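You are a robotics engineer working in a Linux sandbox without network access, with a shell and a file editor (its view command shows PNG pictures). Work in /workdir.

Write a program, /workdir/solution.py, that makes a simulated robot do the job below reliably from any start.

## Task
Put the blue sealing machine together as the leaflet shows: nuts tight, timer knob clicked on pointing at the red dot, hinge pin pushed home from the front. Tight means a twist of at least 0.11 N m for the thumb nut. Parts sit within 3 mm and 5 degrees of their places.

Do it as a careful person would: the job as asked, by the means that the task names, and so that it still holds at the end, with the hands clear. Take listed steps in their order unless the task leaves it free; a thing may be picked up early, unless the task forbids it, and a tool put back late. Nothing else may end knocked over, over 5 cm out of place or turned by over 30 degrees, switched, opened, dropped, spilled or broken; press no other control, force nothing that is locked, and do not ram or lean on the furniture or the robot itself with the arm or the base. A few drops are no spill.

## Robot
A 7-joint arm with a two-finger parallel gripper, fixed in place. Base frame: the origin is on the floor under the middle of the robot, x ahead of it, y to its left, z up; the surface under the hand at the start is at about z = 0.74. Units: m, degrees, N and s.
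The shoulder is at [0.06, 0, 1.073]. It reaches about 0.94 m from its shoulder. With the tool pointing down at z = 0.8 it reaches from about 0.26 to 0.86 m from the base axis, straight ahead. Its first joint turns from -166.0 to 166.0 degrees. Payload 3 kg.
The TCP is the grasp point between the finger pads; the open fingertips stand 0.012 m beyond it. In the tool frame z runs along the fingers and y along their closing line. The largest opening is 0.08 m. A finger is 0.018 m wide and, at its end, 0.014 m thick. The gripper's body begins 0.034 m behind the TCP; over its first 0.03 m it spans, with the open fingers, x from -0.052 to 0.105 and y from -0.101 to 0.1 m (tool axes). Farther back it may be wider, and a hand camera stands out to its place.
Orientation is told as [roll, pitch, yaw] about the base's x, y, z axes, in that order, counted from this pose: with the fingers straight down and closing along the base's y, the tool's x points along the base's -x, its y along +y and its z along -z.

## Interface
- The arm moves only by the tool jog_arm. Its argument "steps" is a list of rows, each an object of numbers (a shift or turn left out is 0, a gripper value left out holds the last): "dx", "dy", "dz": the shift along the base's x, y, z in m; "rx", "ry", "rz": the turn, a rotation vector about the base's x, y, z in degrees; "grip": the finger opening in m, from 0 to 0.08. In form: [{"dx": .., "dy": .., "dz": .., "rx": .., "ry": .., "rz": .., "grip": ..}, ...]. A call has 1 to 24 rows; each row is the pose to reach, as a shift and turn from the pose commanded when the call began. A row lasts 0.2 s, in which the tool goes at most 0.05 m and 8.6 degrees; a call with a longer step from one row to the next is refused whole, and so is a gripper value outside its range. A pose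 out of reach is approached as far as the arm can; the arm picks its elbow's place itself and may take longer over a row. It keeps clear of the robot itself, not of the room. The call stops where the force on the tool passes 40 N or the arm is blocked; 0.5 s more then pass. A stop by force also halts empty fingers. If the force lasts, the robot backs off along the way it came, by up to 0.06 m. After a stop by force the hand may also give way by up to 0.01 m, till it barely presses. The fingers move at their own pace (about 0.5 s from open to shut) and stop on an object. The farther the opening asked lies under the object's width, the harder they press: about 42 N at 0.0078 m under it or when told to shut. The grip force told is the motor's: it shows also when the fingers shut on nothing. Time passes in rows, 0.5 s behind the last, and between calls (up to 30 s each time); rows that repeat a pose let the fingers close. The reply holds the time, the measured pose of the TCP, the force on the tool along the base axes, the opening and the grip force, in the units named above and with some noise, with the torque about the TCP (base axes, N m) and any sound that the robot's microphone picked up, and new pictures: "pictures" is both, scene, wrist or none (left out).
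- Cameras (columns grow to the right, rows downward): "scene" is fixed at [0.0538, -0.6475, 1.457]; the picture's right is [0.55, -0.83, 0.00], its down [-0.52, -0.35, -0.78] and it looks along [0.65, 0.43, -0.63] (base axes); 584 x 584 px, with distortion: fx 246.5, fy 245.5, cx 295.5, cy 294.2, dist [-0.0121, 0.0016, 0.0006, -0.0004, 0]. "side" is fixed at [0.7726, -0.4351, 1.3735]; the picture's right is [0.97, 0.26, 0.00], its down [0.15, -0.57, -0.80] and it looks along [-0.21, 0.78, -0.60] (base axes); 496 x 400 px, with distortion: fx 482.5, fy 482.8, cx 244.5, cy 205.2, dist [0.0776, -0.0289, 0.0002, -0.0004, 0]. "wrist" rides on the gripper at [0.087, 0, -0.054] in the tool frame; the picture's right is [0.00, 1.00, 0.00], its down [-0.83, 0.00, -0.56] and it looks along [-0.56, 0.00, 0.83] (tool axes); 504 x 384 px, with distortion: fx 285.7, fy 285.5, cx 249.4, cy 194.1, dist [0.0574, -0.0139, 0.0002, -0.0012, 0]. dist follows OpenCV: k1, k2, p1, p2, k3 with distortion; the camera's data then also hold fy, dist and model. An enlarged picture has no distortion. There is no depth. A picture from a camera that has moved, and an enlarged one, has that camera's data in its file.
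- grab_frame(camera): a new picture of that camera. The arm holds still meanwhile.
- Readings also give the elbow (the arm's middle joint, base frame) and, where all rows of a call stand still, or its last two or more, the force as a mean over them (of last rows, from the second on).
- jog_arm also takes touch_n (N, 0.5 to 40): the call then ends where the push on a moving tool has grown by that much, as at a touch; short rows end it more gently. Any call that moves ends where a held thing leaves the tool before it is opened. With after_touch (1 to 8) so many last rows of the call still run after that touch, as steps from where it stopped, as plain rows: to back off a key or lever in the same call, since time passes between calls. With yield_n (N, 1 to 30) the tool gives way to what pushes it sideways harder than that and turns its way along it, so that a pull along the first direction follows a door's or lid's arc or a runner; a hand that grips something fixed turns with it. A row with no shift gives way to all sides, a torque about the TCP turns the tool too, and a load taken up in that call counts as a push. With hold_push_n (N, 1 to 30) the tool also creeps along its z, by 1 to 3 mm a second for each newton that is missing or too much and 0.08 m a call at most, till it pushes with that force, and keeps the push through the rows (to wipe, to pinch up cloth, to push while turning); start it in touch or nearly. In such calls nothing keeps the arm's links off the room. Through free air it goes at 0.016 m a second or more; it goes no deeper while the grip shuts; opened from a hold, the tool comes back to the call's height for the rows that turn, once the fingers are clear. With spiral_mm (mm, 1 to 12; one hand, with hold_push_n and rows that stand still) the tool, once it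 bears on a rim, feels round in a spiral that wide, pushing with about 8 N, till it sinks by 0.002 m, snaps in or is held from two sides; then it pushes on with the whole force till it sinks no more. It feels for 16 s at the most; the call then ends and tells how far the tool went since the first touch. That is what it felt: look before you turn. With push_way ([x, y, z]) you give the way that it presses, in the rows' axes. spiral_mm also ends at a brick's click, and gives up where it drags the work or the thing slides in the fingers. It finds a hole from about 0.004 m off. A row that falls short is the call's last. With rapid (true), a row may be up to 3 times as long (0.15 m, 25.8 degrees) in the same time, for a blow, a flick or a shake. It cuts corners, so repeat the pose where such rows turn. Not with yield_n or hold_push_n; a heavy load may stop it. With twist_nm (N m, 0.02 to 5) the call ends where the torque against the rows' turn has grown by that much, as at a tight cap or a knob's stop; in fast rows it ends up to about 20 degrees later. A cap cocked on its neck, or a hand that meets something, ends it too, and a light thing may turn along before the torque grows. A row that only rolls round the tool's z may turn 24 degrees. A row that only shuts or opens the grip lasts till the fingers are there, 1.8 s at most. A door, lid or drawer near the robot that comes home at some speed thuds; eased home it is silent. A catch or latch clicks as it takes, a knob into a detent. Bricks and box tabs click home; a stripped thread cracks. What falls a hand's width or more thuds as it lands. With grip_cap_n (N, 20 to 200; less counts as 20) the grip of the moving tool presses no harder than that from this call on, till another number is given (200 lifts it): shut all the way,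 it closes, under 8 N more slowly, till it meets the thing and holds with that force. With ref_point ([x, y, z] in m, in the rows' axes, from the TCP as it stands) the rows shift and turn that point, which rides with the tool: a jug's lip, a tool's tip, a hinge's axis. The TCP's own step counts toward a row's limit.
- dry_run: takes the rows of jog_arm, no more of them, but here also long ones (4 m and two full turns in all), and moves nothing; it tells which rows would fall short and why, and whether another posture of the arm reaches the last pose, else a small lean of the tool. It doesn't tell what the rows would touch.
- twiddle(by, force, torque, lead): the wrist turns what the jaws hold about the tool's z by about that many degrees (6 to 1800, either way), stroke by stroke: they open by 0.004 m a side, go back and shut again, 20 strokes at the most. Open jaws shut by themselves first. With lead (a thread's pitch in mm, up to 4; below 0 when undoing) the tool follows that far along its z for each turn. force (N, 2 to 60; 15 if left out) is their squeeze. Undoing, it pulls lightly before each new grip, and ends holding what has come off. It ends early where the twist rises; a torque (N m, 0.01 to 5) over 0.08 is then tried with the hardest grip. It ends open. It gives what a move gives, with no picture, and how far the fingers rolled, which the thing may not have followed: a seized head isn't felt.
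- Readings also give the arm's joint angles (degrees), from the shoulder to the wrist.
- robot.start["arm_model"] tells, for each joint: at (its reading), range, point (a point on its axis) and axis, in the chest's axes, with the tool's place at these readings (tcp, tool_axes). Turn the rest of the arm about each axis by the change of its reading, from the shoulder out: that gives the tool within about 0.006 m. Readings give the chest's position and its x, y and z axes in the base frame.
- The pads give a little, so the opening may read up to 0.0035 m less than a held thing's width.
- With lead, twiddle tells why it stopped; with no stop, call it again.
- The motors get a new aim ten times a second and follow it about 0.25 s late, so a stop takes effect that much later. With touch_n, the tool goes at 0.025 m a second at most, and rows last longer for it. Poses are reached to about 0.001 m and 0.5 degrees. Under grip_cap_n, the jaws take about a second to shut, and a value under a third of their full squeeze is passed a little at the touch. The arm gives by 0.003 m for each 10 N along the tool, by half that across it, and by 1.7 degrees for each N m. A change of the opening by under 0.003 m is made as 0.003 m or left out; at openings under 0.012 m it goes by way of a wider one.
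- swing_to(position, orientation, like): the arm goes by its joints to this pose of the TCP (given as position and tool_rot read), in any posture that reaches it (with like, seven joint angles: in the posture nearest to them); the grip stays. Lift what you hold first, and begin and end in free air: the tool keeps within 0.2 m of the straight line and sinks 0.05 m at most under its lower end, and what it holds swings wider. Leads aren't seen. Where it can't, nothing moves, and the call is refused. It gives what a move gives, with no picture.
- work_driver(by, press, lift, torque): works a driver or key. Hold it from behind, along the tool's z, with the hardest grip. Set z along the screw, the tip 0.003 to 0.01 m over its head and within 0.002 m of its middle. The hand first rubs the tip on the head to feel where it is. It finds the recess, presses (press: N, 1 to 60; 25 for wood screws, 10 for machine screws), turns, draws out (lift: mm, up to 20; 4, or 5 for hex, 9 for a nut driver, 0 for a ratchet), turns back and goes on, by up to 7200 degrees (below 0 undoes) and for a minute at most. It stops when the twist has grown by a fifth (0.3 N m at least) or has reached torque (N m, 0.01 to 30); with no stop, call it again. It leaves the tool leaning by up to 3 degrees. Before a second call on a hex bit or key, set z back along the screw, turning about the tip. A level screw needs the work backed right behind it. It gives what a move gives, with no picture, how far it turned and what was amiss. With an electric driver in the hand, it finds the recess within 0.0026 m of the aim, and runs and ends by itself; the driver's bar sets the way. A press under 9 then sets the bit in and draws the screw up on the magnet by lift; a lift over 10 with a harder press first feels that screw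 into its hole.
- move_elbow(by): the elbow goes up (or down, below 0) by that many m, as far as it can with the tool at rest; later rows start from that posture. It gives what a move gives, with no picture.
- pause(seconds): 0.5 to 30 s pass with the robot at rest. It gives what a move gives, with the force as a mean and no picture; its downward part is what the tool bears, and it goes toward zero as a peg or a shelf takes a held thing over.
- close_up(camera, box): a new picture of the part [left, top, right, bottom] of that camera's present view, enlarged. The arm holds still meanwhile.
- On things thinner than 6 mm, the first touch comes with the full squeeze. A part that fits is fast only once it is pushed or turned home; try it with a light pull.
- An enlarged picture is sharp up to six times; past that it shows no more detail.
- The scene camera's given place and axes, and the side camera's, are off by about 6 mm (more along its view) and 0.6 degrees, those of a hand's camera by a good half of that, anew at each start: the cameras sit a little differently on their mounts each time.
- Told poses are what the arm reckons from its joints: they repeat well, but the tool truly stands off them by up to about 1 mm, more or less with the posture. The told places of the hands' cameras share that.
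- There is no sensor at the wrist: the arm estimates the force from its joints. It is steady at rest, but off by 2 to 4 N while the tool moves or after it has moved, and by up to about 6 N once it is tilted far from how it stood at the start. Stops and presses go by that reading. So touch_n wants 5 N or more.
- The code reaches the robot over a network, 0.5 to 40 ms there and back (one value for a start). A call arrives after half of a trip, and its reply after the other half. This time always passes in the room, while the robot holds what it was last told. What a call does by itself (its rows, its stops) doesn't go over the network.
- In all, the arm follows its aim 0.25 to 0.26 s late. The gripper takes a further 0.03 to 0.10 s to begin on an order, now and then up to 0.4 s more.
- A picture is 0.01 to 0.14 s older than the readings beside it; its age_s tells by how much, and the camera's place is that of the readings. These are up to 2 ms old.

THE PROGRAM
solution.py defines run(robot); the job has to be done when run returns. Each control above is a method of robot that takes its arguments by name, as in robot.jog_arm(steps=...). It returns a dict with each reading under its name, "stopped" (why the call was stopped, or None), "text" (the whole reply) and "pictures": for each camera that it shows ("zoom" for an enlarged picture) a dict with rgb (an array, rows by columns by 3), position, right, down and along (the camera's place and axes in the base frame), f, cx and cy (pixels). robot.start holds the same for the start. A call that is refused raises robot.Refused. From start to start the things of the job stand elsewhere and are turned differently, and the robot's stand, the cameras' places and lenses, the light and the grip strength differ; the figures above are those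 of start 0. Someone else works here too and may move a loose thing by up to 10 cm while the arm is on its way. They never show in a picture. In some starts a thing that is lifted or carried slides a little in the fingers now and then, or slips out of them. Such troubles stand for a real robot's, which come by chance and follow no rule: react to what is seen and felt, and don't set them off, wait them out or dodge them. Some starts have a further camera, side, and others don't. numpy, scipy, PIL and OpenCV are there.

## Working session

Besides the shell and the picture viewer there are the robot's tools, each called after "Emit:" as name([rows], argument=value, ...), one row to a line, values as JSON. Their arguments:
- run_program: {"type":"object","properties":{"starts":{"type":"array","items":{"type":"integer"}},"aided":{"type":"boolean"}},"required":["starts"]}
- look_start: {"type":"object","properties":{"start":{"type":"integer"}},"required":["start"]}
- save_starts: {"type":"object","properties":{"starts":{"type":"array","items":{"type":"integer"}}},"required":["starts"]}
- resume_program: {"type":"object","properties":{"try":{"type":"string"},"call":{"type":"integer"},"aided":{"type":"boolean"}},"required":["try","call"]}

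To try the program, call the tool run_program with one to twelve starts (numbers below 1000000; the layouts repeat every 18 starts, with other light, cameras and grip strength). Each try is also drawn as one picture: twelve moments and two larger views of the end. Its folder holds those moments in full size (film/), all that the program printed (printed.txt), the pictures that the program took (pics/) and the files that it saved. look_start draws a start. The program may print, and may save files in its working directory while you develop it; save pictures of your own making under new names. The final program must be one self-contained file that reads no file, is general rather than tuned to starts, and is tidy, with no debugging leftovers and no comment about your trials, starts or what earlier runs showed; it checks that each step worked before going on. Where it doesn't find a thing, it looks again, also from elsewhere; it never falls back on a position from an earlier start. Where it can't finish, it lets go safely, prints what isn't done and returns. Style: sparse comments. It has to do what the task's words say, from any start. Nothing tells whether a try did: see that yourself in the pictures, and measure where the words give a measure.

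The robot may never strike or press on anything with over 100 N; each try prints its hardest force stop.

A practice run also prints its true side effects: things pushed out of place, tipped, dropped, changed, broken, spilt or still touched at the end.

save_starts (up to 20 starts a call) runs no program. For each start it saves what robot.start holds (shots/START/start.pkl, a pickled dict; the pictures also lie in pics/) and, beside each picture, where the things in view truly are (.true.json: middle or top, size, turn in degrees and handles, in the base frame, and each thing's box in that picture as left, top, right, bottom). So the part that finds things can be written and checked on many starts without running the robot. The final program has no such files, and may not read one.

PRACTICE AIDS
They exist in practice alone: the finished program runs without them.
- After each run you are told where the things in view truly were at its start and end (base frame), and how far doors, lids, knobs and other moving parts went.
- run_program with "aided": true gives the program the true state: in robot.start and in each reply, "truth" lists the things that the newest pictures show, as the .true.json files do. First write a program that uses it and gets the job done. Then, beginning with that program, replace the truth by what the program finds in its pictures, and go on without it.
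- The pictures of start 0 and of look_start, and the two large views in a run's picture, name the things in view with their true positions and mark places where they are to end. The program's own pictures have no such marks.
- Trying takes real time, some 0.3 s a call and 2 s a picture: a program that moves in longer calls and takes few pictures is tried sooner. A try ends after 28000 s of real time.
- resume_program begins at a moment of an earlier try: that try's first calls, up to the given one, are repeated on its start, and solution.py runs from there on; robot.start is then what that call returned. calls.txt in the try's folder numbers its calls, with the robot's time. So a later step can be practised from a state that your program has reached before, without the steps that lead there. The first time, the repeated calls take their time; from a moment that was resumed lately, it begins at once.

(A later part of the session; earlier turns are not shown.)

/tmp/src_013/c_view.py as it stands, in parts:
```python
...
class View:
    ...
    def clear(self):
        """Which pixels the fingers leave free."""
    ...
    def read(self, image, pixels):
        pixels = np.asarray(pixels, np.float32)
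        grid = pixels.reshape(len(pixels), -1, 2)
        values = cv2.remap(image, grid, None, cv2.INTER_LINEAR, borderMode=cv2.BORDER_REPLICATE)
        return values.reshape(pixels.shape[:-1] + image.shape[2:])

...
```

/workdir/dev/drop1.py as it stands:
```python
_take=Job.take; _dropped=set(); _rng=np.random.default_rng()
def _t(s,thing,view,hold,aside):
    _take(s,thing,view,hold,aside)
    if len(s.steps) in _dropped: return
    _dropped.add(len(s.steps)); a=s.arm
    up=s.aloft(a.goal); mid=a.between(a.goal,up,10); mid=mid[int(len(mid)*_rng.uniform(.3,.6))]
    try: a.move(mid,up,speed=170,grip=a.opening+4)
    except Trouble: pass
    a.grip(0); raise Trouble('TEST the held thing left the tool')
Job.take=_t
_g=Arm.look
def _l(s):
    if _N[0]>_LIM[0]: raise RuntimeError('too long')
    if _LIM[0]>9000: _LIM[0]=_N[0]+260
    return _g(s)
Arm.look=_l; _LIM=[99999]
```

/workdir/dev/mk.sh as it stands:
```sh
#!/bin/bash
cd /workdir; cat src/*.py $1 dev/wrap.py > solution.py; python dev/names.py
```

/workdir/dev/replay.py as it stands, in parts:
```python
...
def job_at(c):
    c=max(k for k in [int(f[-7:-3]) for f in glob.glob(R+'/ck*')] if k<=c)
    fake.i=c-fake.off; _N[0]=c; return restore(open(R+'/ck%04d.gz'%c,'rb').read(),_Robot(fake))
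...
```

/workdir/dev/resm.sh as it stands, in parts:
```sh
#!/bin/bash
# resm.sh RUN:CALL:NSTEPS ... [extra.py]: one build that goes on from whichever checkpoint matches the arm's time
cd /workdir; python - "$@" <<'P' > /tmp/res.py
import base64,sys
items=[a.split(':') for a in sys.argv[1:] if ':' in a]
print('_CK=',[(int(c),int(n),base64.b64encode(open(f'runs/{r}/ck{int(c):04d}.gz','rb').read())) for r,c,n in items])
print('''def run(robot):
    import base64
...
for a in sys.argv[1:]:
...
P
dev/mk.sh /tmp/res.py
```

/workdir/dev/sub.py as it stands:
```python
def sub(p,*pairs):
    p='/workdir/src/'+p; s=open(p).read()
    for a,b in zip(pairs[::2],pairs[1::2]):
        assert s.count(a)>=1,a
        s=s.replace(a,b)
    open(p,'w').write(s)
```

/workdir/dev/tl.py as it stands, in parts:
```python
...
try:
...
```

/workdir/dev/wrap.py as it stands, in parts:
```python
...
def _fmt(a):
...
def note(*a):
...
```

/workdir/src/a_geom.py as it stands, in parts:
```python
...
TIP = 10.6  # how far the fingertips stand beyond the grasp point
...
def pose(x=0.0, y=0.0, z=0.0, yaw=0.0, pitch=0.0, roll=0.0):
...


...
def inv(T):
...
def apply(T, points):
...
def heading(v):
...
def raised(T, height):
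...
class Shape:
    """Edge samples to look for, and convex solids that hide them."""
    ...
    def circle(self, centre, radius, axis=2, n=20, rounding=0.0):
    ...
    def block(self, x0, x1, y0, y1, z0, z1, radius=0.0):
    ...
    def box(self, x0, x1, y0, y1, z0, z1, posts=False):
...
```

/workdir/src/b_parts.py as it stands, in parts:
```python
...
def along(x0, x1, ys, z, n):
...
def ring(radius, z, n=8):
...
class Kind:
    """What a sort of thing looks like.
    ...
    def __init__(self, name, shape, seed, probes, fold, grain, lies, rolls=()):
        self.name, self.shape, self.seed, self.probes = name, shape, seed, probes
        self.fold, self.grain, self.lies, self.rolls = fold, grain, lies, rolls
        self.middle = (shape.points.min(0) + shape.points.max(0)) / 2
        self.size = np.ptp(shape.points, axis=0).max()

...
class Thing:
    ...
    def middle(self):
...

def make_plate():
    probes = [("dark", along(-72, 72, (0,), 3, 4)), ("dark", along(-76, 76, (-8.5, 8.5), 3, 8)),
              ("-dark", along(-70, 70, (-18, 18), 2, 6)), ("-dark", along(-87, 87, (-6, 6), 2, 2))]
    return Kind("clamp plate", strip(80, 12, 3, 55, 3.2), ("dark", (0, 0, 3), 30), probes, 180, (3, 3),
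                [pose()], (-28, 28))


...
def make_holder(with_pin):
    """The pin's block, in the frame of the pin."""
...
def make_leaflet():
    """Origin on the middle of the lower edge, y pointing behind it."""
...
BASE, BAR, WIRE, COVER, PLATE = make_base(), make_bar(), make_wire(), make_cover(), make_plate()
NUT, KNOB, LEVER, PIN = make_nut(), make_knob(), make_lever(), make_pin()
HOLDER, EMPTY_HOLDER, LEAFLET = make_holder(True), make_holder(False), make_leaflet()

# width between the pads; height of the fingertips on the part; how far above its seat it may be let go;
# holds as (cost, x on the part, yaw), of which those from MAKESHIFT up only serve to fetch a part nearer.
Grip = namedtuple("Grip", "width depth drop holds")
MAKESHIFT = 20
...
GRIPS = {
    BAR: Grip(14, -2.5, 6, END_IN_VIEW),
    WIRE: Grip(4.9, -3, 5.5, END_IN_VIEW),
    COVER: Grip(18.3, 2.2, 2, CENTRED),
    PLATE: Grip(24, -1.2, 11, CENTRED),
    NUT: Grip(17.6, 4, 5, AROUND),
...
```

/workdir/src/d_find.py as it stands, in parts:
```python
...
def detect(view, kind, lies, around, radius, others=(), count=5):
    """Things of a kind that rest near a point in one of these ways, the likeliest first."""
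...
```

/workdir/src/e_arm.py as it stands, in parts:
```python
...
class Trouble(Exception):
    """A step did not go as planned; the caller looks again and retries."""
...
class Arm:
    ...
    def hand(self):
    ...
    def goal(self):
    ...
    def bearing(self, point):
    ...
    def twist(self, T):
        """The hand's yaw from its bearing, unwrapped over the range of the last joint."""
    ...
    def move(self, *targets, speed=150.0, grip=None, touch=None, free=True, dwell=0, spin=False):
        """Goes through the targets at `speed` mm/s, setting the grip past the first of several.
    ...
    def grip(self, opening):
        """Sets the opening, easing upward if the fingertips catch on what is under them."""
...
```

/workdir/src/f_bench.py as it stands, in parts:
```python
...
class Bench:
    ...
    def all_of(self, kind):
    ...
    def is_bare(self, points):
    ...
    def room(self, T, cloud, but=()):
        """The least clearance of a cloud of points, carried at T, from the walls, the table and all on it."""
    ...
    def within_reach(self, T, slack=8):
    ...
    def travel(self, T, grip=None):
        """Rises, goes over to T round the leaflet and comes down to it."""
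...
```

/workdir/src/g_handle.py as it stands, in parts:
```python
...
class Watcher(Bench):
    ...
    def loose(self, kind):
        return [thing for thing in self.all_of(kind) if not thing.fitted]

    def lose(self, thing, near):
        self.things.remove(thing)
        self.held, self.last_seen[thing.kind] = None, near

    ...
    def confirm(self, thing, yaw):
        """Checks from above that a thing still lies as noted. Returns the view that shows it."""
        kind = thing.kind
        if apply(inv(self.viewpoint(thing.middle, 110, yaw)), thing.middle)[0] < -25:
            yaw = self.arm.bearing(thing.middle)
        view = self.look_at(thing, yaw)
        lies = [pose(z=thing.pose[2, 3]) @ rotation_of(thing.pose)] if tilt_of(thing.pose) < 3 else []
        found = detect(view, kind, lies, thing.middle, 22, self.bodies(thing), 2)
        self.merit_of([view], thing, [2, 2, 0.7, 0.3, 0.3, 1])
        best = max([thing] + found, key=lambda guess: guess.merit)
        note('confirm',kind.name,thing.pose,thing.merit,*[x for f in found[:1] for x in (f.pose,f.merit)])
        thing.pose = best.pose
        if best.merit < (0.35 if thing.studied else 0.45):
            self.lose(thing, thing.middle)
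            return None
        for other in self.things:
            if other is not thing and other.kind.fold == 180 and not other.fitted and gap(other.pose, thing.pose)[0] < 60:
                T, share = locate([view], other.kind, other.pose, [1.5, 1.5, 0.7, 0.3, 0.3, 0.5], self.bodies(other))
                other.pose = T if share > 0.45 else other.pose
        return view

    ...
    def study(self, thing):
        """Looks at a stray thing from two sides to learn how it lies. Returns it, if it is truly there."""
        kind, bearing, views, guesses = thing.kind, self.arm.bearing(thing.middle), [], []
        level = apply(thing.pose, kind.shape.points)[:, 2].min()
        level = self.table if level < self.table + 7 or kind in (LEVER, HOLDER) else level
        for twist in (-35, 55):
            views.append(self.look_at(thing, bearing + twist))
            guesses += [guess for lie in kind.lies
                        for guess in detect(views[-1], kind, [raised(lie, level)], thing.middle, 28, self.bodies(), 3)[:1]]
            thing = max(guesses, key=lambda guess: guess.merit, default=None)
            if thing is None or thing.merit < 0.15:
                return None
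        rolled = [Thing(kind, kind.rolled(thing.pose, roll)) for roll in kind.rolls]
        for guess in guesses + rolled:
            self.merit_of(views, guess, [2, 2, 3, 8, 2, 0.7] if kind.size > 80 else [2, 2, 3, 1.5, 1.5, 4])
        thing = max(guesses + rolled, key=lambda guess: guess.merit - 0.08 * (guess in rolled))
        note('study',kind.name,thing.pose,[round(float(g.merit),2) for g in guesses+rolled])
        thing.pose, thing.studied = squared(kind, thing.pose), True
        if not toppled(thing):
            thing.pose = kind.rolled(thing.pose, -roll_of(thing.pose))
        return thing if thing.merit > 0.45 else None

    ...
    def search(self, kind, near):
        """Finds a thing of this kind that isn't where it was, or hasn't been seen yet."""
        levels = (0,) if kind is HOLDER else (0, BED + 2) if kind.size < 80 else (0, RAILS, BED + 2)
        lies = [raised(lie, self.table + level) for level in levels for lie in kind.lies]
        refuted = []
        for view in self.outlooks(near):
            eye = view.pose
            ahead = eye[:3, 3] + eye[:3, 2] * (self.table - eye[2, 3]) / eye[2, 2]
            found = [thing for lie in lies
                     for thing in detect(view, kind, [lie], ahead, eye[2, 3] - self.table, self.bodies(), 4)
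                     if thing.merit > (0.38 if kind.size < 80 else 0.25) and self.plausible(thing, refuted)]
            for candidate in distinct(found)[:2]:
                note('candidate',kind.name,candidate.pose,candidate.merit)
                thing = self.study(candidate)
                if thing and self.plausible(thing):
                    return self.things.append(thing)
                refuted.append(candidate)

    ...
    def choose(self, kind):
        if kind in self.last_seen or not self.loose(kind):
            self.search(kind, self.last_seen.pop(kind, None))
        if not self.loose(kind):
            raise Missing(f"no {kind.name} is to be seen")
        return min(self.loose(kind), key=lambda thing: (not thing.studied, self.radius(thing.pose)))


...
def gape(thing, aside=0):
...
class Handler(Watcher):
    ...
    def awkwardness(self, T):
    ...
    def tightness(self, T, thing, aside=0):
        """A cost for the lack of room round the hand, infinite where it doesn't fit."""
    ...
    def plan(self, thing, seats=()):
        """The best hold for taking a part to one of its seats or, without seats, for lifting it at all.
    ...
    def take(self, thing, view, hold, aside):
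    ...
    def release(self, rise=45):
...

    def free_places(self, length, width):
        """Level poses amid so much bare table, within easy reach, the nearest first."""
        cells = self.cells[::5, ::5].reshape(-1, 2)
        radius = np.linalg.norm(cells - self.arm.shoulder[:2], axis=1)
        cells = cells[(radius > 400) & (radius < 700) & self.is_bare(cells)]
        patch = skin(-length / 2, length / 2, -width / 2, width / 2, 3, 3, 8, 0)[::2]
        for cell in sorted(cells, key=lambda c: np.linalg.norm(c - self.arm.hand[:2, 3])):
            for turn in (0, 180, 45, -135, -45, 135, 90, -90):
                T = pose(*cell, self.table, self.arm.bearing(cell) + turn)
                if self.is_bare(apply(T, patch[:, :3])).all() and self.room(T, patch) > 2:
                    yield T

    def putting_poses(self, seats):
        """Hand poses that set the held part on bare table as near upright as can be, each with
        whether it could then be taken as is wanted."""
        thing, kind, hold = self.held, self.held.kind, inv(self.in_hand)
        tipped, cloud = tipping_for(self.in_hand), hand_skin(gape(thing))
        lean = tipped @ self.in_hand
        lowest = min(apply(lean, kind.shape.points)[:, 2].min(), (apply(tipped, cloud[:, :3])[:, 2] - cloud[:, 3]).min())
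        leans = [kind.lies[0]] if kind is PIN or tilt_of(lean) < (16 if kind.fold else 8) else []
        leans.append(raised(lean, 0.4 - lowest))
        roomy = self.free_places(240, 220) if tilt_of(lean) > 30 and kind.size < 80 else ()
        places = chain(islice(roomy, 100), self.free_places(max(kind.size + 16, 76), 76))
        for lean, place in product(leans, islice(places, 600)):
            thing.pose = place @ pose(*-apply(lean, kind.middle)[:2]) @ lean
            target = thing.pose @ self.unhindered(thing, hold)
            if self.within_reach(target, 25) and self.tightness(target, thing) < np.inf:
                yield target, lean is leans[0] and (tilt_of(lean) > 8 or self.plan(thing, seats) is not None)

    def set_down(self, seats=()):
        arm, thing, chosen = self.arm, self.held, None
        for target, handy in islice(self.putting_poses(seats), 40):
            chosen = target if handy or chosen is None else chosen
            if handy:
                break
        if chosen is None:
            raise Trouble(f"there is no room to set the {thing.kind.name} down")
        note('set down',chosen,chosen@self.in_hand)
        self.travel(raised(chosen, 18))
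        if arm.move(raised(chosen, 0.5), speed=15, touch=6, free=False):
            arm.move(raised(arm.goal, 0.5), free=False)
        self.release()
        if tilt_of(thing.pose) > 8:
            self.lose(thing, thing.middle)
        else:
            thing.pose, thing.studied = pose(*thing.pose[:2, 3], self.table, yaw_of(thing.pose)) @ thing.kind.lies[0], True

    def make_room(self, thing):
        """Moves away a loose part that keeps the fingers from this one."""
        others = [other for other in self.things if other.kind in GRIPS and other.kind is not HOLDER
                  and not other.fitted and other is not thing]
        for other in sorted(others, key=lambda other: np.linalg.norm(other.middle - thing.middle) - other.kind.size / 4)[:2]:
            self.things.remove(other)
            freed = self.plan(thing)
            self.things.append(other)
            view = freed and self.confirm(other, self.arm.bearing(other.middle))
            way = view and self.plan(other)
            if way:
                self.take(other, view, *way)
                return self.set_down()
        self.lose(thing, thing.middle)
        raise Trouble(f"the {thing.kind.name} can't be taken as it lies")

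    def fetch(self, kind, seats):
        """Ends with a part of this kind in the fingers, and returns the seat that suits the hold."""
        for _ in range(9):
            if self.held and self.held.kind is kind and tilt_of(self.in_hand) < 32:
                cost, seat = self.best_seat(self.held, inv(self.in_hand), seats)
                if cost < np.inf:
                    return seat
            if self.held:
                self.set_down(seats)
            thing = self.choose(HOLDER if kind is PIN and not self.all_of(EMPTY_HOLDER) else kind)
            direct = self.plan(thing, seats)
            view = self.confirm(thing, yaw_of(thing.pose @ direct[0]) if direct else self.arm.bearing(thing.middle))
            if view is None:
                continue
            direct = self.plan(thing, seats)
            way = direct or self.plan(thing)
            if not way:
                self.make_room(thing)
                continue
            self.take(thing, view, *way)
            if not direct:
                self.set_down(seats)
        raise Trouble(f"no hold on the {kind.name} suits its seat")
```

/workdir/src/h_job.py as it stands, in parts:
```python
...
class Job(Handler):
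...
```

```bash
cd /workdir; cp -r src /tmp/src_033; python - <<'E'
exec(open('dev/sub.py').read())
sub('b_parts.py','''def make_plate():''','''def make_upturned_cover():
    s = Shape(4).box(-80, 80, -8, 8, 0, 1.1).block(-80, 80, 8, 9.15, 0, 8).block(-80, 80, -9.15, -8, 0, 8)
    s.box(-80, 80, 8, 19.5, 7.7, 8.8).box(-80, 80, -19.5, -8, 7.7, 8.8)
    probes = [("tan", along(-72, 72, (-14, 14), 8, 3)), ("tan", along(-75, 75, (-14, 14), 8, 9)),
              ("-tan", along(-70, 70, (-30, 30), 8, 6)), ("-tan", along(-91, 91, (-12, 0, 12), 6, 2))]
    return Kind("wire cover", s, ("tan", (0, 14, 8), None), probes, 180, (4, 3), [pose()], (-20, 20))


def make_plate():''',
'''make_holder(False), make_leaflet()
''','''make_holder(False), make_leaflet()
UPTURNED = make_upturned_cover()
COVER.forms = UPTURNED.forms = [COVER, UPTURNED]
''','''        self.middle = (shape''','''        self.forms = [self]
        self.middle = (shape''',
'''    PLATE: Grip(''','''    UPTURNED: Grip(39, 1, 0, [(MAKESHIFT, -69, 0), (MAKESHIFT, 69, 180)]),
    PLATE: Grip(''')
sub('g_handle.py','''        return [thing for thing in self.all_of(kind) if not thing.fitted]''','''        return [thing for thing in self.things if thing.kind in kind.forms and not thing.fitted]''',
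'self.last_seen[thing.kind] =','self.last_seen[thing.kind.name] =',
'''            guesses += [guess for lie in kind.lies
                        for guess in detect(views[-1], kind, [raised''','''            guesses += [guess for form in kind.forms for lie in form.lies
                        for guess in detect(views[-1], form, [raised''',
'rolled = [Thing(kind, kind','rolled = [Thing(thing.kind, kind',
'''            found = [thing for lie in lies
                     for thing in detect(view, kind,''','''            found = [thing for form in kind.forms for lie in lies
                     for thing in detect(view, form,''',
'''        if kind in self.last_seen or not self.loose(kind):
            self.search(kind, self.last_seen.pop(kind, None))''','''        if kind.name in self.last_seen or not self.loose(kind):
            self.search(kind, self.last_seen.pop(kind.name, None))''',
'''        """Moves away a loose part that keeps the fingers from this one."""''','''        """Moves away a loose part that keeps the fingers from this one, or else drags this one clear."""''',
'''        self.lose(thing, thing.middle)
        raise Trouble(f"the {thing.kind.name} can't be taken as it lies")
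''','''        way = next(self.drags(thing), None) if thing.kind.size > 80 else None
        self.lose(thing, way[-1][:3, 3] if way else thing.middle)
        if not way:
            raise Trouble(f"the {thing.kind.name} can't be taken as it lies")
        arm, (start, end) = self.arm, way
        self.travel(raised(start, 15), grip=gape(thing))
        if arm.move(raised(start, -8), speed=10, touch=6, free=False):
            start = raised(arm.goal, -1.5)
            arm.move(start, end @ inv(way[0]) @ start, speed=30, free=False)
        note('drag',*way,arm.hand,arm.force)

    def drags(self, thing):
        """Pairs of hand poses between which the fingertips, bearing on a part, bring it where it can be taken."""
        place, (x, y, _), points = thing.pose, thing.middle, apply(thing.pose, thing.kind.shape.points)
        top = points[np.hypot(*(points[:, :2] - (x, y)).T) < 35, 2].max()
        starts = [pose(x, y, top + abs(pitch) / 6, heading(place[:3, 0]) + turn, pitch) @ pose(z=TIP)
                  for pitch in (0, 15, -15, 28) for turn in (90, -90)]
        starts = [T for T in starts if self.awkwardness(T) + self.tightness(T, thing) < np.inf]
        cloud = np.c_[points, np.zeros(len(points))]
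        for shift in np.vstack([ring(length, 0, 16) for length in (50, 90, 130)]):
            if self.is_bare(points + shift).mean() < 0.9:
                continue
            if min(self.room(pose(*shift * s), cloud, [thing]) for s in (0.25, 0.5, 0.75, 1)) < -3:
                continue
            thing.pose = pose(*shift) @ place
            freed = self.plan(thing)
            thing.pose = place
            for start in starts if freed else ():
                end = pose(*shift) @ start
                if self.awkwardness(end) + self.tightness(end, thing) < np.inf:
                    yield start, end

    def turn_over(self):
        """Swings the upturned cover, held by one end, past the vertical, and lays it down over its other end."""
        arm, thing = self.arm, self.held
        arc = [pose(-75, 0, 2 + 14 * s, pitch=80 * s - 80) @ pose(149, pitch=180 - 140 * s) for s in np.linspace(0, 1, 13)]
        for place in self.free_places(190, 70):
            way = [place @ T for T in [pose(-50, 0, 200), raised(arc[0], 50)] + arc]
            if abs(arm.twist(place)) < 100 and all(self.within_reach(T, 25) and self.tightness(T, thing) < 3 for T in way):
                note('turn over',place)
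                self.travel(way[0])
                arm.move(*way[1:3], speed=60, free=False)
                arm.grip(GRIPS[UPTURNED].width - 4)
                arm.move(*way[3:], speed=50, free=False)
                self.release()
                return self.lose(thing, place[:3, 3])
        raise Trouble(f"there is no room to turn the {thing.kind.name} over")
''','''            if not direct:
                self.set_down(seats)''','''            if thing.kind is UPTURNED:
                self.turn_over()
            elif not direct:
                self.set_down(seats)''')
E
sed -n '/^_g=Arm.look/,$p' dev/drop1.py > dev/lim.py; ls runs/033_start88 | grep ck; dev/resm.sh 033_start88:96:1 dev/lim.py
```

```text
ck0022.gz
ck0062.gz
ck0087.gz
ck0096.gz
ck0154.gz
```

Emit:
resume_program(try="033_start88", call=96, aided=true)

```text
start 88: the program ran to its end; ended at 367 s after 85 calls; force stops 0; side effects: none; picture: runs/034_start88/film.png
truly, at the start (base frame, m): sealer base middle [0.744, 0.343, 0.788], turned 92.0 degrees; insulating bar middle [0.566, 0.663, 0.754], turned 2.0 degrees; heating wire middle [0.569, 0.572, 0.753], turned 2.0 degrees; wire cover middle [0.568, 0.617, 0.756], turned 2.0 degrees; clamp plate middle [0.565, 0.706, 0.753], turned 2.0 degrees; clamp plate middle [0.57, 0.531, 0.753], turned 2.0 degrees; pressing arm middle [0.519, 0.348, 0.755], turned -145.0 degrees; hinge pin middle [0.517, 0.187, 0.767], turned -114.0 degrees; thumb nut middle [0.649, 0.206, 0.747], turned 94.0 degrees; thumb nut middle [0.616, 0.108, 0.747], turned 84.0 degrees; thumb nut middle [0.628, 0.159, 0.747], turned 88.0 degrees; thumb nut middle [0.574, 0.114, 0.747], turned 43.0 degrees; timer knob middle [0.716, 0.085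, 0.748], turned -82.0 degrees; tartlet insert middle [0.525, -0.066, 0.751], turned -91.0 degrees; short divider middle [0.6, -0.066, 0.759], turned -90.0 degrees; pin block middle [0.518, 0.187, 0.761], turned -114.0 degrees
truly, at the end (base frame, m): sealer base middle [0.744, 0.343, 0.788], turned 92.0 degrees; insulating bar middle [0.743, 0.363, 0.8], turned 92.0 degrees; heating wire middle [0.744, 0.363, 0.804], turned 92.0 degrees; wire cover middle [0.669, 0.389, 0.744], turned 85.0 degrees; clamp plate middle [0.565, 0.706, 0.753], turned 2.0 degrees; clamp plate middle [0.57, 0.531, 0.753], turned 2.0 degrees; pressing arm middle [0.519, 0.348, 0.755], turned -145.0 degrees; hinge pin middle [0.517, 0.187, 0.767], turned -114.0 degrees; thumb nut middle [0.649, 0.206, 0.747], turned 94.0 degrees; thumb nut middle [0.616, 0.108, 0.747], turned 84.0 degrees; thumb nut middle [0.628, 0.159, 0.747], turned 88.0 degrees; thumb nut middle [0.574, 0.114, 0.747], turned 43.0 degrees; timer knob middle [0.716, 0.085, 0.748], turned -82.0 degrees; sealer leaflet middle [0.915, 0.355, 0.873], turned -87.0 degrees; parts rest middle [0.568, 0.618, 0.746], turned -88.0 degrees; pin block middle [0.518, 0.187, 0.761], turned -114.0 degrees
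~~~^^
  File "solution.py", line 1664, in assemble
    self.persist(*self.steps[0])
    ~~~~~~~~~~~~^^^^^^^^^^^^^^^^
  File "solution.py", line 1675, in persist
    return fit(kind, seats)
  File "solution.py", line 1761, in lay
    arm, seat = self.arm, self.fetch(kind, seats)
                          ~~~~~~~~~~^^^^^^^^^^^^^
  File "solution.py", line 1629, in fetch
    self.make_room(thing)
    ~~~~~~~~~~~~~~^^^^^^^
  File "solution.py", line 1567, in make_room
    raise Trouble(f"the {thing.kind.name} can't be taken as it lies")
<run_path>.Trouble: the wire cover can't be taken as it lies
```

```bash
cd /workdir; python dev/tl.py 034 88 cover 96 400 | cut -c1-170 | head -50
```

```text
   TRUE@98 (669, 389, 744, 85, 180)
[100] TROUBLE the wire cover has left the fingers
[103] candidate wire cover <669.6 390.3 741.6|r0.0 p-0.0 y84.6> 0.59
[107] study wire cover <669.9 390.5 740.9|r-0.1 p-0.2 y84.7> [0.1, 0.74, 0.15, 0.7, 0.35, 0.73]
[109] confirm wire cover <669.9 390.5 741.0|r0.0 p-0.2 y84.7> 0.90 <669.9 390.5 741.1|r0.0 p-0.2 y84.7> 0.90
[109] TROUBLE the wire cover can't be taken as it lies
[112] candidate wire cover <669.5 390.3 741.3|r0.0 p-0.0 y84.6> 0.94
[116] study wire cover <669.9 390.7 741.4|r-0.1 p0.1 y84.6> [0.17, 0.72, 0.08, 0.7, 0.74, 0.71]
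[118] confirm wire cover <669.8 390.6 741.4|r0.0 p0.1 y84.6> 0.86 <669.8 390.6 741.4|r0.0 p0.1 y84.6> 0.86
[118] TROUBLE the wire cover can't be taken as it lies
[121] candidate wire cover <669.7 390.5 741.4|r0.0 p-0.0 y84.6> 0.96
[125] study wire cover <669.7 390.6 741.1|r-0.1 p-0.1 y84.6> [0.19, 0.74, 0.06, 0.74, 0.39, 0.75]
[127] confirm wire cover <669.7 390.4 741.1|r0.0 p-0.1 y84.6> 0.81 <669.7 390.5 741.2|r-0.0 p-0.1 y-95.4> 0.85
[127] TROUBLE the wire cover can't be taken as it lies
[130] candidate wire cover <669.6 390.4 741.2|r0.0 p-0.0 y84.6> 0.93
[134] study wire cover <669.7 390.5 741.5|r0.2 p-0.1 y84.7> [0.12, 0.75, 0.11, 0.75, 0.74, 0.75]
[136] confirm wire cover <669.7 390.5 741.3|r0.0 p-0.1 y84.7> 0.81 <669.7 390.6 741.4|r-0.0 p-0.1 y-95.5> 0.79
[136] TROUBLE the wire cover can't be taken as it lies
[139] candidate wire cover <669.6 390.5 741.2|r0.0 p-0.0 y84.6> 0.91
[143] study wire cover <669.7 390.5 741.2|r-0.1 p-0.0 y84.6> [0.16, 0.77, 0.12, 0.77, 0.76, 0.76]
[145] confirm wire cover <669.7 390.6 741.2|r0.0 p-0.1 y84.6> 0.77 <669.7 390.6 741.2|r0.0 p-0.1 y84.6> 0.79
[145] TROUBLE the wire cover can't be taken as it lies
[148] candidate wire cover <669.8 390.4 741.2|r0.0 p-0.0 y84.7> 0.93
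[152] study wire cover <669.8 390.7 741.5|r0.0 p0.0 y84.6> [0.14, 0.71, 0.05, 0.69, 0.73, 0.7]
[154] confirm wire cover <669.7 390.5 741.2|r0.0 p0.0 y84.6> 0.81 <669.7 390.5 741.1|r-0.0 p0.0 y-95.4> 0.81
[154] TROUBLE the wire cover can't be taken as it lies
[157] candidate wire cover <669.6 390.3 741.2|r0.0 p-0.0 y84.6> 0.94
[161] study wire cover <669.9 390.6 741.0|r-0.1 p-0.0 y84.6> [0.23, 0.74, 0.11, 0.74, 0.34, 0.74]
[163] confirm wire cover <669.7 390.5 741.2|r0.0 p-0.1 y84.7> 0.90 <669.7 390.6 741.4|r-0.0 p-0.0 y-95.4> 0.90
[163] TROUBLE the wire cover can't be taken as it lies
[166] candidate wire cover <669.6 390.4 741.2|r0.0 p-0.0 y84.6> 0.91
[170] study wire cover <669.9 390.6 741.1|r-0.0 p-0.1 y84.6> [0.16, 0.75, 0.14, 0.74, 0.37, 0.75]
[172] confirm wire cover <669.6 390.6 741.0|r0.0 p-0.1 y84.7> 0.85 <669.5 390.6 741.1|r-0.0 p-0.1 y-95.4> 0.85
[172] TROUBLE the wire cover can't be taken as it lies
[175] candidate wire cover <669.7 390.4 741.4|r-0.0 p-0.0 y84.6> 0.93
[179] study wire cover <669.8 390.6 741.3|r-0.2 p0.0 y84.6> [0.2, 0.72, 0.02, 0.72, 0.72, 0.72]
[181] confirm wire cover <669.7 390.6 741.2|r0.0 p0.0 y84.6> 0.80 <669.7 390.6 741.1|r0.0 p0.0 y84.6> 0.80
[181] TROUBLE the wire cover can't be taken as it lies
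[181] Traceback (most recent call last):
[181] end 498.22 119.77
```

```bash
cd /workdir; cat > /tmp/d.py <<'E'
import sys
RUN='034_start88'
exec(open('/workdir/dev/replay.py').read())
j=self=job_at(109)
thing=Thing(UPTURNED,pose(669.7,390.5,741.2,84.6)); j.things.append(thing)
place, (x, y, _), points = thing.pose, thing.middle, apply(thing.pose, thing.kind.shape.points)
top = points[:,2].max()
for pitch in (0, 15, -15, 28):
  for turn in (90, -90):
    T=pose(x, y, top + abs(pitch) / 6, heading(place[:3, 0]) + turn, pitch) @ pose(z=TIP); print(pitch,turn,self.awkwardness(T),self.tightness(T,thing))
cloud = np.c_[points, np.zeros(len(points))]
for shift in np.vstack([ring(length, 0, 16) for length in (50, 90, 130)]):
    b=self.is_bare(points + shift).mean()
    if b<.6: continue
    thing.pose = pose(*shift) @ place
    print(shift,round(b,2),[round(self.room(pose(*shift * s), cloud, [thing]),1) for s in (0.25, 0.5, 0.75, 1)],self.plan(thing) is not None)
thing.pose=place
im=j.bare[::-1].copy()*200
for x in j.things:
    p=((x.middle[:2]-j.cells[0,0])/5).astype(int); cv2.circle(im,(p[0],439-p[1]),2,100,-1)
cv2.imwrite('/workdir/pics/m.png',cv2.resize(im[40:260,240:],None,fx=2,fy=2))
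E
python /tmp/d.py | sed 's/np.float64//g'
```

```text
0 90 1.8660926989681021 inf
0 -90 1.1339073010318983 inf
15 90 1.863856876037794 0.8679251765132676
15 -90 1.131684782426043 inf
-15 90 1.8683152175739566 inf
-15 -90 1.1361431239622062 2.7803354105140747
28 90 1.8620272557680806 16.82196200269065
28 -90 inf inf
[19.13 46.19  0.  ] 0.64 [(-3.9), (-8.1), (-11.4), (-14.8)] False
[ 0. 50.  0.] 0.82 [(-1.1), (-1.7), (-2.3), (-2.9)] False
[-19.13  46.19   0.  ] 0.76 [(-3.3), (-8.0), (-12.5), (-12.5)] False
[-35.36  35.36   0.  ] 0.69 [(-6.4), (-12.7), (-11.4), (-10.3)] False
[-46.19  19.13   0.  ] 0.67 [(-7.7), (-12.8), (-12.7), (-12.9)] False
[-50.   0.   0.] 0.66 [(-8.1), (-13.1), (-11.6), (-13.9)] False
[-46.19 -19.13   0.  ] 0.6 [(-7.5), (-13.2), (-13.1), (-12.7)] True
[-35.36 -35.36   0.  ] 0.71 [(-5.0), (-11.1), (-13.0), (-13.4)] False
[-19.13 -46.19   0.  ] 0.84 [(-2.6), (-5.1), (-7.5), (-8.0)] False
[ -0. -50.   0.] 0.91 [(0.9), (1.1), (1.1), (1.1)] False
[ 19.13 -46.19   0.  ] 0.62 [(-3.0), (-7.4), (-11.7), (-16.1)] False
[ 0. 90.  0.] 0.8 [(-0.5), (-3.2), (-3.7), (-5.9)] False
[-83.15  34.44   0.  ] 0.64 [(-13.1), (-11.4), (-13.3), (-13.9)] False
[-90.   0.   0.] 0.65 [(-13.1), (-13.7), (-13.2), (-13.8)] True
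[-63.64 -63.64   0.  ] 0.75 [(-9.7), (-12.4), (-12.2), (-13.8)] True
[-34.44 -83.15   0.  ] 0.97 [(-3.9), (-9.5), (1.1), (1.1)] False
[ -0. -90.   0.] 0.85 [(1.1), (1.1), (1.1), (1.1)] False
[  0. 130.   0.] 0.87 [(-2.5), (-4.7), (-6.8), (-0.6)] False
[-130.    0.    0.] 0.62 [(-13.5), (-13.1), (-13.8), (-13.8)] False
[-120.1   -49.75    0.  ] 0.61 [(-12.0), (-13.5), (-13.9), (-13.6)] True
[-91.92 -91.92   0.  ] 0.81 [(-12.9), (-12.6), (-13.9), (-12.4)] True
[ -49.75 -120.1     0.  ] 0.98 [(-7.1), (-0.0), (1.1), (1.1)] False
[  -0. -130.    0.] 0.85 [(1.1), (1.1), (-1.1), (-4.1)] True
```

View /workdir/pics/m.png

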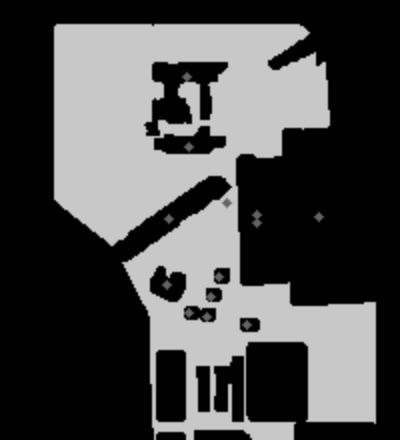

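```bash
cd /workdir; python - <<'E'
exec(open('dev/sub.py').read())
sub('g_handle.py','''            freed = self.plan(thing)
            self.things.append(other)''','''            freed = self.plan(thing) or next(self.drags(thing, 0.5), None)
            self.things.append(other)''',
'''                self.take(other, view, *way)
                return self.set_down()
''','''                self.take(other, view, *way)
                return self.set_down(away_from=thing.middle)
''','next(self.drags(thing), None) if thing.kind.size > 80 else None','next(self.drags(thing, 0.85), None)',
'def drags(self, thing):','def drags(self, thing, bare):',
'''            if self.is_bare(points + shift).mean() < 0.9:''','''            if thing.kind.size < 80 or self.is_bare(points + shift).mean() < bare:''',
'def free_places(self, length, width):','def free_places(self, length, width, away_from=(0, 0)):',
'''        cells = cells[(radius > 400) & (radius < 700) & self.is_bare(cells)]
''','''        apart = np.linalg.norm(cells - away_from[:2], axis=1) > 130 + length / 2
        cells = cells[(radius > 400) & (radius < 700) & apart & self.is_bare(cells)]
''','def putting_poses(self, seats):','def putting_poses(self, seats, away_from):',
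'self.free_places(max(kind.size + 16, 76), 76))','self.free_places(max(kind.size + 16, 76), 76, away_from))',
'def set_down(self, seats=()):','def set_down(self, seats=(), away_from=(0, 0)):',
'self.putting_poses(seats), 40','self.putting_poses(seats, away_from), 40')
E
cat > /tmp/d.py <<'E'
import sys
RUN='034_start88'
exec(open('/workdir/dev/replay.py').read())
j=self=job_at(109)
thing=Thing(UPTURNED,pose(669.7,390.5,741.2,84.6)); j.things.append(thing); j.held=thing; j.in_hand=inv(pose(-69,0,11.6))
j.travel=lambda T: sys.exit(print(_fmt(T)))
j.turn_over()
E
python /tmp/d.py; dev/resm.sh 033_start88:96:1 dev/lim.py
```

```text
[109 t0] turn over <450.0 475.0 741.2|r0.0 p0.0 y140.6>
<488.6 443.3 941.2|r0.0 p0.0 y140.6>
```

Emit:
resume_program(try="033_start88", call=96, aided=true)

```text
start 88: the program ran to its end; ended at 163 s after 19 calls; force stops 0; side effects: none; picture: runs/035_start88/film.png
truly, at the start (base frame, m): sealer base middle [0.744, 0.343, 0.788], turned 92.0 degrees; insulating bar middle [0.566, 0.663, 0.754], turned 2.0 degrees; heating wire middle [0.569, 0.572, 0.753], turned 2.0 degrees; wire cover middle [0.568, 0.617, 0.756], turned 2.0 degrees; clamp plate middle [0.565, 0.706, 0.753], turned 2.0 degrees; clamp plate middle [0.57, 0.531, 0.753], turned 2.0 degrees; pressing arm middle [0.519, 0.348, 0.755], turned -145.0 degrees; hinge pin middle [0.517, 0.187, 0.767], turned -114.0 degrees; thumb nut middle [0.649, 0.206, 0.747], turned 94.0 degrees; thumb nut middle [0.616, 0.108, 0.747], turned 84.0 degrees; thumb nut middle [0.628, 0.159, 0.747], turned 88.0 degrees; thumb nut middle [0.574, 0.114, 0.747], turned 43.0 degrees; timer knob middle [0.716, 0.085, 0.748], turned -82.0 degrees; tartlet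 insert middle [0.525, -0.066, 0.751], turned -91.0 degrees; short divider middle [0.6, -0.066, 0.759], turned -90.0 degrees; pin block middle [0.518, 0.187, 0.761], turned -114.0 degrees
truly, at the end (base frame, m): sealer base middle [0.744, 0.343, 0.788], turned 92.0 degrees; insulating bar middle [0.743, 0.363, 0.8], turned 92.0 degrees; heating wire middle [0.744, 0.363, 0.804], turned 92.0 degrees; wire cover middle [0.743, 0.363, 0.802], turned 92.0 degrees; clamp plate middle [0.565, 0.706, 0.753], turned 2.0 degrees; clamp plate middle [0.57, 0.531, 0.753], turned 2.0 degrees; pressing arm middle [0.519, 0.348, 0.755], turned -145.0 degrees; hinge pin middle [0.517, 0.187, 0.767], turned -114.0 degrees; thumb nut middle [0.649, 0.206, 0.747], turned 94.0 degrees; thumb nut middle [0.616, 0.108, 0.747], turned 84.0 degrees; thumb nut middle [0.628, 0.159, 0.747], turned 88.0 degrees; thumb nut middle [0.574, 0.114, 0.747], turned 43.0 degrees; timer knob middle [0.716, 0.085, 0.748], turned -82.0 degrees; sealer leaflet middle [0.915, 0.355, 0.873], turned -87.0 degrees; pin block middle [0.518, 0.187, 0.761], turned -114.0 degrees; parts rest middle [0.568, 0.618, 0.746], turned -88.0 degrees
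```

```bash
cd /workdir; python dev/tl.py 035 88 cover 96 400 '\]    |STEP|lined|candid|confirm' | cut -c1-170 | head -40
```

```text
   TRUE@98 (768, 326, 851, 104, 1)
   TRUE@102 (743, 364, 816, 92, 0)
   TRUE@107 (743, 364, 803, 92, 0)
[109] lay 0.20 <-0.2 0.1 0.8|r-0.1 p-0.2 y0.1> [-0.2 -0.1  0.8] None
   TRUE@112 (743, 363, 802, 92, 0)
[113] INSPECT wire cover <-0.3 -0.3 0.0|r-0.1 p0.1 y0.2> 0.98
[115] end 36.83 5.08
```

Emit:
resume_program(try="033_start88", call=96, aided=true)

```text
start 88: the program ran to its end; ended at 163 s after 19 calls; force stops 0; side effects: none; picture: runs/036_start88/film.png
truly, at the start (base frame, m): sealer base middle [0.744, 0.343, 0.788], turned 92.0 degrees; insulating bar middle [0.566, 0.663, 0.754], turned 2.0 degrees; heating wire middle [0.569, 0.572, 0.753], turned 2.0 degrees; wire cover middle [0.568, 0.617, 0.756], turned 2.0 degrees; clamp plate middle [0.565, 0.706, 0.753], turned 2.0 degrees; clamp plate middle [0.57, 0.531, 0.753], turned 2.0 degrees; pressing arm middle [0.519, 0.348, 0.755], turned -145.0 degrees; hinge pin middle [0.517, 0.187, 0.767], turned -114.0 degrees; thumb nut middle [0.649, 0.206, 0.747], turned 94.0 degrees; thumb nut middle [0.616, 0.108, 0.747], turned 84.0 degrees; thumb nut middle [0.628, 0.159, 0.747], turned 88.0 degrees; thumb nut middle [0.574, 0.114, 0.747], turned 43.0 degrees; timer knob middle [0.716, 0.085, 0.748], turned -82.0 degrees; tartlet insert middle [0.525, -0.066, 0.751], turned -91.0 degrees; short divider middle [0.6, -0.066, 0.759], turned -90.0 degrees; pin block middle [0.518, 0.187, 0.761], turned -114.0 degrees
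truly, at the end (base frame, m): sealer base middle [0.744, 0.343, 0.788], turned 92.0 degrees; insulating bar middle [0.743, 0.363, 0.8], turned 92.0 degrees; heating wire middle [0.744, 0.363, 0.804], turned 92.0 degrees; wire cover middle [0.743, 0.363, 0.802], turned 92.0 degrees; clamp plate middle [0.565, 0.706, 0.753], turned 2.0 degrees; clamp plate middle [0.57, 0.531, 0.753], turned 2.0 degrees; pressing arm middle [0.519, 0.348, 0.755], turned -145.0 degrees; hinge pin middle [0.517, 0.187, 0.767], turned -114.0 degrees; thumb nut middle [0.649, 0.206, 0.747], turned 94.0 degrees; thumb nut middle [0.616, 0.108, 0.747], turned 84.0 degrees; thumb nut middle [0.628, 0.159, 0.747], turned 88.0 degrees; thumb nut middle [0.574, 0.114, 0.747], turned 43.0 degrees; timer knob middle [0.716, 0.085, 0.748], turned -82.0 degrees; sealer leaflet middle [0.915, 0.355, 0.873], turned -87.0 degrees; pin block middle [0.518, 0.187, 0.761], turned -114.0 degrees; parts rest middle [0.568, 0.618, 0.746], turned -88.0 degrees
```

```bash
cd /workdir; python dev/tl.py 036 88 cover 96 400 '\]    |STEP|lined|candid|confirm' | cut -c1-170 | head -40
```

```text
   TRUE@98 (768, 326, 851, 104, 1)
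   TRUE@102 (743, 364, 816, 92, 0)
   TRUE@107 (743, 363, 803, 92, 0)
[109] lay 0.20 <0.0 -0.2 0.4|r0.1 p0.1 y-0.2> [-0.2  0.3 -0.8] None
   TRUE@112 (743, 363, 802, 92, 0)
[113] INSPECT wire cover <-0.4 -0.5 -0.1|r-0.1 p0.1 y-0.2> 0.99
[115] end 33.90 4.82
```

```bash
cd /workdir; head -3 runs/034_start88/calls.txt | cut -c1-150; sed -n '95,98p' runs/033_start88/calls.txt | cut -c1-200; ls runs/034_start88 | grep ck | head -3; dev/resm.sh 033_start88:154:1 dev/lim.py
```

```text
1 2.4 s jog_arm
2 2.5 s grab_frame
3 6.2 s jog_arm
95 142.2 s jog_arm
96 146.2 s jog_arm
97 149.9 s jog_arm
98 152.6 s jog_arm
ck0096.gz
ck0100.gz
ck0109.gz
```

Emit:
resume_program(try="033_start88", call=154, aided=true)

```text
start 88: the program ran to its end; ended at 320 s after 12 calls; force stops 0; side effects: none; picture: runs/037_start88/film.png
truly, at the start (base frame, m): sealer base middle [0.744, 0.343, 0.788], turned 92.0 degrees; insulating bar middle [0.566, 0.663, 0.754], turned 2.0 degrees; heating wire middle [0.569, 0.572, 0.753], turned 2.0 degrees; wire cover middle [0.568, 0.617, 0.756], turned 2.0 degrees; clamp plate middle [0.565, 0.706, 0.753], turned 2.0 degrees; clamp plate middle [0.57, 0.531, 0.753], turned 2.0 degrees; pressing arm middle [0.519, 0.348, 0.755], turned -145.0 degrees; hinge pin middle [0.517, 0.187, 0.767], turned -114.0 degrees; thumb nut middle [0.649, 0.206, 0.747], turned 94.0 degrees; thumb nut middle [0.616, 0.108, 0.747], turned 84.0 degrees; thumb nut middle [0.628, 0.159, 0.747], turned 88.0 degrees; thumb nut middle [0.574, 0.114, 0.747], turned 43.0 degrees; timer knob middle [0.716, 0.085, 0.748], turned -82.0 degrees; tartlet insert middle [0.525, -0.066, 0.751], turned -91.0 degrees; short divider middle [0.6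, -0.066, 0.759], turned -90.0 degrees; pin block middle [0.518, 0.187, 0.761], turned -114.0 degrees
truly, at the end (base frame, m): sealer base middle [0.744, 0.343, 0.788], turned 92.0 degrees; insulating bar middle [0.743, 0.363, 0.8], turned 92.0 degrees; heating wire middle [0.744, 0.363, 0.804], turned 92.0 degrees; wire cover middle [0.743, 0.361, 0.803], turned 92.0 degrees; clamp plate middle [0.565, 0.706, 0.753], turned 2.0 degrees; clamp plate middle [0.57, 0.531, 0.753], turned 2.0 degrees; pressing arm middle [0.519, 0.348, 0.755], turned -145.0 degrees; hinge pin middle [0.517, 0.187, 0.767], turned -114.0 degrees; thumb nut middle [0.649, 0.206, 0.747], turned 94.0 degrees; thumb nut middle [0.616, 0.108, 0.747], turned 84.0 degrees; thumb nut middle [0.628, 0.159, 0.747], turned 88.0 degrees; thumb nut middle [0.574, 0.114, 0.747], turned 43.0 degrees; timer knob middle [0.716, 0.085, 0.748], turned -82.0 degrees; sealer leaflet middle [0.915, 0.355, 0.873], turned -87.0 degrees; pin block middle [0.518, 0.187, 0.761], turned -114.0 degrees; parts rest middle [0.568, 0.618, 0.746], turned -88.0 degrees
```

```bash
cd /workdir; python dev/tl.py 037 88 cover 96 500 '\]    |STEP|lined|candid|confirm' | cut -c1-170 | head -40
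```

```text
   TRUE@157 (743, 361, 803, 92, 2)
[162] study wire cover <742.9 362.7 800.1|r1.7 p-0.1 y92.4> [0.91, 0.34, 0.91, 0.15, 0.36, 0.91]
[164] INSPECT wire cover <-0.7 1.0 -0.1|r1.0 p-0.0 y0.2> 0.77
[166] end 157.10 10.04
```

```bash
cd /workdir; cat dev/lim.py > /tmp/stage.py; cat >> /tmp/stage.py <<'E'
_asm=Job.assemble
def _a(j):
    a=j.arm; seats=j.steps[0][2]
    j.fetch(COVER,seats); j.set_down(); t=j.choose(COVER); j.confirm(t,a.bearing(t.middle)); t.kind=UPTURNED
    hold=j.plan(t)[0]; T=t.pose@hold
    j.travel(raised(T,15),grip=48); a.move(raised(T,-5),speed=12,touch=7,free=False); a.move(raised(a.goal,a.hand[2,3]-a.goal[2,3]+.25),free=False); a.grip(0)
    j.held,j.in_hand=t,inv(a.hand)@t.pose; note('staged',a.opening); j.turn_over()
    t=j.choose(COVER); v=j.confirm(t,a.bearing(t.middle)); j.take(t,v,*j.plan(t))
    T=min([pose(669.5,389,741+20,85+y)@inv(j.in_hand) for y in (0,180)],key=j.awkwardness)
    T=next(raised(T,z) for z in range(0,40,2) if j.tightness(raised(T,z),t)<9)
    j.travel(T); j.release(); j.lose(t,t.middle); note('staged')
    _asm(j)
Job.assemble=_a
E
dev/resm.sh 033_start88:87:1 /tmp/stage.py
```

```text
(no output)
```

Emit:
resume_program(try="033_start88", call=87, aided=true)

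```text
start 88: the program ran to its end; ended at 173 s after 23 calls; force stops 0; side effects: none; picture: runs/038_start88/film.png
truly, at the start (base frame, m): sealer base middle [0.744, 0.343, 0.788], turned 92.0 degrees; insulating bar middle [0.566, 0.663, 0.754], turned 2.0 degrees; heating wire middle [0.569, 0.572, 0.753], turned 2.0 degrees; wire cover middle [0.568, 0.617, 0.756], turned 2.0 degrees; clamp plate middle [0.565, 0.706, 0.753], turned 2.0 degrees; clamp plate middle [0.57, 0.531, 0.753], turned 2.0 degrees; pressing arm middle [0.519, 0.348, 0.755], turned -145.0 degrees; hinge pin middle [0.517, 0.187, 0.767], turned -114.0 degrees; thumb nut middle [0.649, 0.206, 0.747], turned 94.0 degrees; thumb nut middle [0.616, 0.108, 0.747], turned 84.0 degrees; thumb nut middle [0.628, 0.159, 0.747], turned 88.0 degrees; thumb nut middle [0.574, 0.114, 0.747], turned 43.0 degrees; timer knob middle [0.716, 0.085, 0.748], turned -82.0 degrees; tartlet insert middle [0.525, -0.066, 0.751], turned -91.0 degrees; short divider middle [0.6, -0.066, 0.759], turned -90.0 degrees; pin block middle [0.518, 0.187, 0.761], turned -114.0 degrees
truly, at the end (base frame, m): sealer base middle [0.744, 0.343, 0.788], turned 92.0 degrees; insulating bar middle [0.743, 0.363, 0.8], turned 92.0 degrees; heating wire middle [0.744, 0.363, 0.804], turned 92.0 degrees; wire cover middle [0.338, 0.553, 0.776], turned 156.0 degrees; clamp plate middle [0.565, 0.706, 0.753], turned 2.0 degrees; clamp plate middle [0.57, 0.531, 0.753], turned 2.0 degrees; pressing arm middle [0.519, 0.348, 0.755], turned -145.0 degrees; hinge pin middle [0.517, 0.187, 0.767], turned -114.0 degrees; thumb nut middle [0.649, 0.206, 0.747], turned 94.0 degrees; thumb nut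 middle [0.616, 0.108, 0.747], turned 84.0 degrees; thumb nut middle [0.628, 0.159, 0.747], turned 88.0 degrees; thumb nut middle [0.574, 0.114, 0.747], turned 43.0 degrees; timer knob middle [0.716, 0.085, 0.748], turned -82.0 degrees; parts rest middle [0.568, 0.618, 0.746], turned -88.0 degrees; pin block middle [0.518, 0.187, 0.761], turned -114.0 degrees
                ~~~~~~~~~~^^
  File "solution.py", line 2007, in _a
    j.held,j.in_hand=t,inv(a.hand)@t.pose; note('staged',a.opening); j.turn_over()
                                                                     ~~~~~~~~~~~^^
  File "solution.py", line 1608, in turn_over
    arm.move(*way[3:], speed=50, free=False)
    ~~~~~~~~^^^^^^^^^^^^^^^^^^^^^^^^^^^^^^^^
  File "solution.py", line 895, in move
    raise (Bump if re.search("limit|blocked", stopped) else Trouble)(stopped)
<run_path>.Trouble: stopped in row 18: the held thing left the tool; the commanded pose is now the measured one
```

```bash
cd /workdir; python dev/tl.py 038 88 cover 86 500 '\]    |STEP|lined|candid|confirm' | cut -c1-170 | head -40
```

```text
   TRUE@91 (568, 617, 756, 2, 0)
[95] take wire cover hold <-7.1 -0.0 13.7|r-0.0 p-6.0 y-0.0> 0 err <0.4 -0.4 -0.6|r0.0 p-0.0 y0.0> 17.70 38.70 slack 17.70
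[95] set down <396.7 594.2 754.4|r-0.0 p-6.0 y60.5> <400.0 600.0 741.2|r0.0 p0.0 y60.5>
   TRUE@104 (400, 600, 744, 61, 0)
[106] staged 37.70
[106] turn over <350.0 550.0 741.2|r0.0 p0.0 y-27.8>
[110] Traceback (most recent call last):
[110] end 159.86 2.90
```

```bash
cd /workdir; tail -5 runs/038_start88/replies.txt | cut -c1-330; python - <<'E'
import cv2
im=cv2.imread('/workdir/runs/038_start88/film.png'); print(im.shape)
h=im.shape[0]; cv2.imwrite('/workdir/pics/m.png',cv2.resize(im,None,fx=1000/im.shape[1],fy=1000/im.shape[1]))
E
```

```text
106 jog_arm {} 1 t: 158.6 | position: [0.3647, 0.5399, 0.7524] | tool_rot: [-0.2, 0.0, 60.5] | wrist_force: [-0.3, -0.3, -1.5] | mean force: [-0.24, -0.3, -1.19] | torque: [0.06, -0.11, -0.21] | grip_width: 0.0377 | finger_force: 39.2 | joint angles: [47.6, 42.8, 12.6, 108.4, -17.4, 30.6, 11.5] | joints allow a turn about the to
107 jog_arm {} 20 t: 163.2 | position: [0.304, 0.5728, 0.9412] | tool_rot: [0.1, -0.1, -27.5] | wrist_force: [-1.5, 0.2, -2.8] | torque: [-0.17, -0.22, -0.22] | grip_width: 0.0377 | finger_force: 39.2 | joint angles: [61.3, 21.2, 6.1, 110.0, -3.1, 48.9, 96.5] | joints allow a turn about the tool's z of: [30.0, -340.0]
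108 jog_arm {} 22 t: 168.1 | position: [0.3057, 0.572, 0.8903] | tool_rot: [-179.5, 80.1, 152.8] | wrist_force: [-0.8, -0.6, 0.7] | torque: [0.12, -0.08, -0.33] | grip_width: 0.0377 | finger_force: 39.3 | joint angles: [24.0, 58.5, 27.8, 91.7, 64.5, 92.2, 39.3] | joints allow a turn about the tool's z of: [80.0, -270.0]
109 jog_arm {} 1 t: 168.9 | position: [0.3055, 0.5721, 0.8901] | tool_rot: [-179.4, 80.1, 152.9] | wrist_force: [-0.8, -0.6, 0.7] | mean force: [-0.82, -0.62, 0.65] | torque: [0.11, -0.06, -0.31] | grip_width: 0.038 | finger_force: 17.0 | joint angles: [24.1, 58.5, 27.8, 91.6, 64.5, 92.2, 39.3] | joints allow a turn about the to
110 jog_arm {} 24 t: 172.8 | position: [0.4055, 0.5192, 0.8101] | tool_rot: [-0.3, 56.9, -28.0] | wrist_force: [0.6, -0.1, 1.6] | torque: [-0.08, -0.42, -0.29] | grip_width: 0.0336 | finger_force: 0.1 | joint angles: [31.7, 49.0, 13.7, 92.8, 45.2, 70.7, 42.6] | joints allow a turn about the tool's z of: [80.0, -300.0] | stopped 
(1000, 1280, 3)
```

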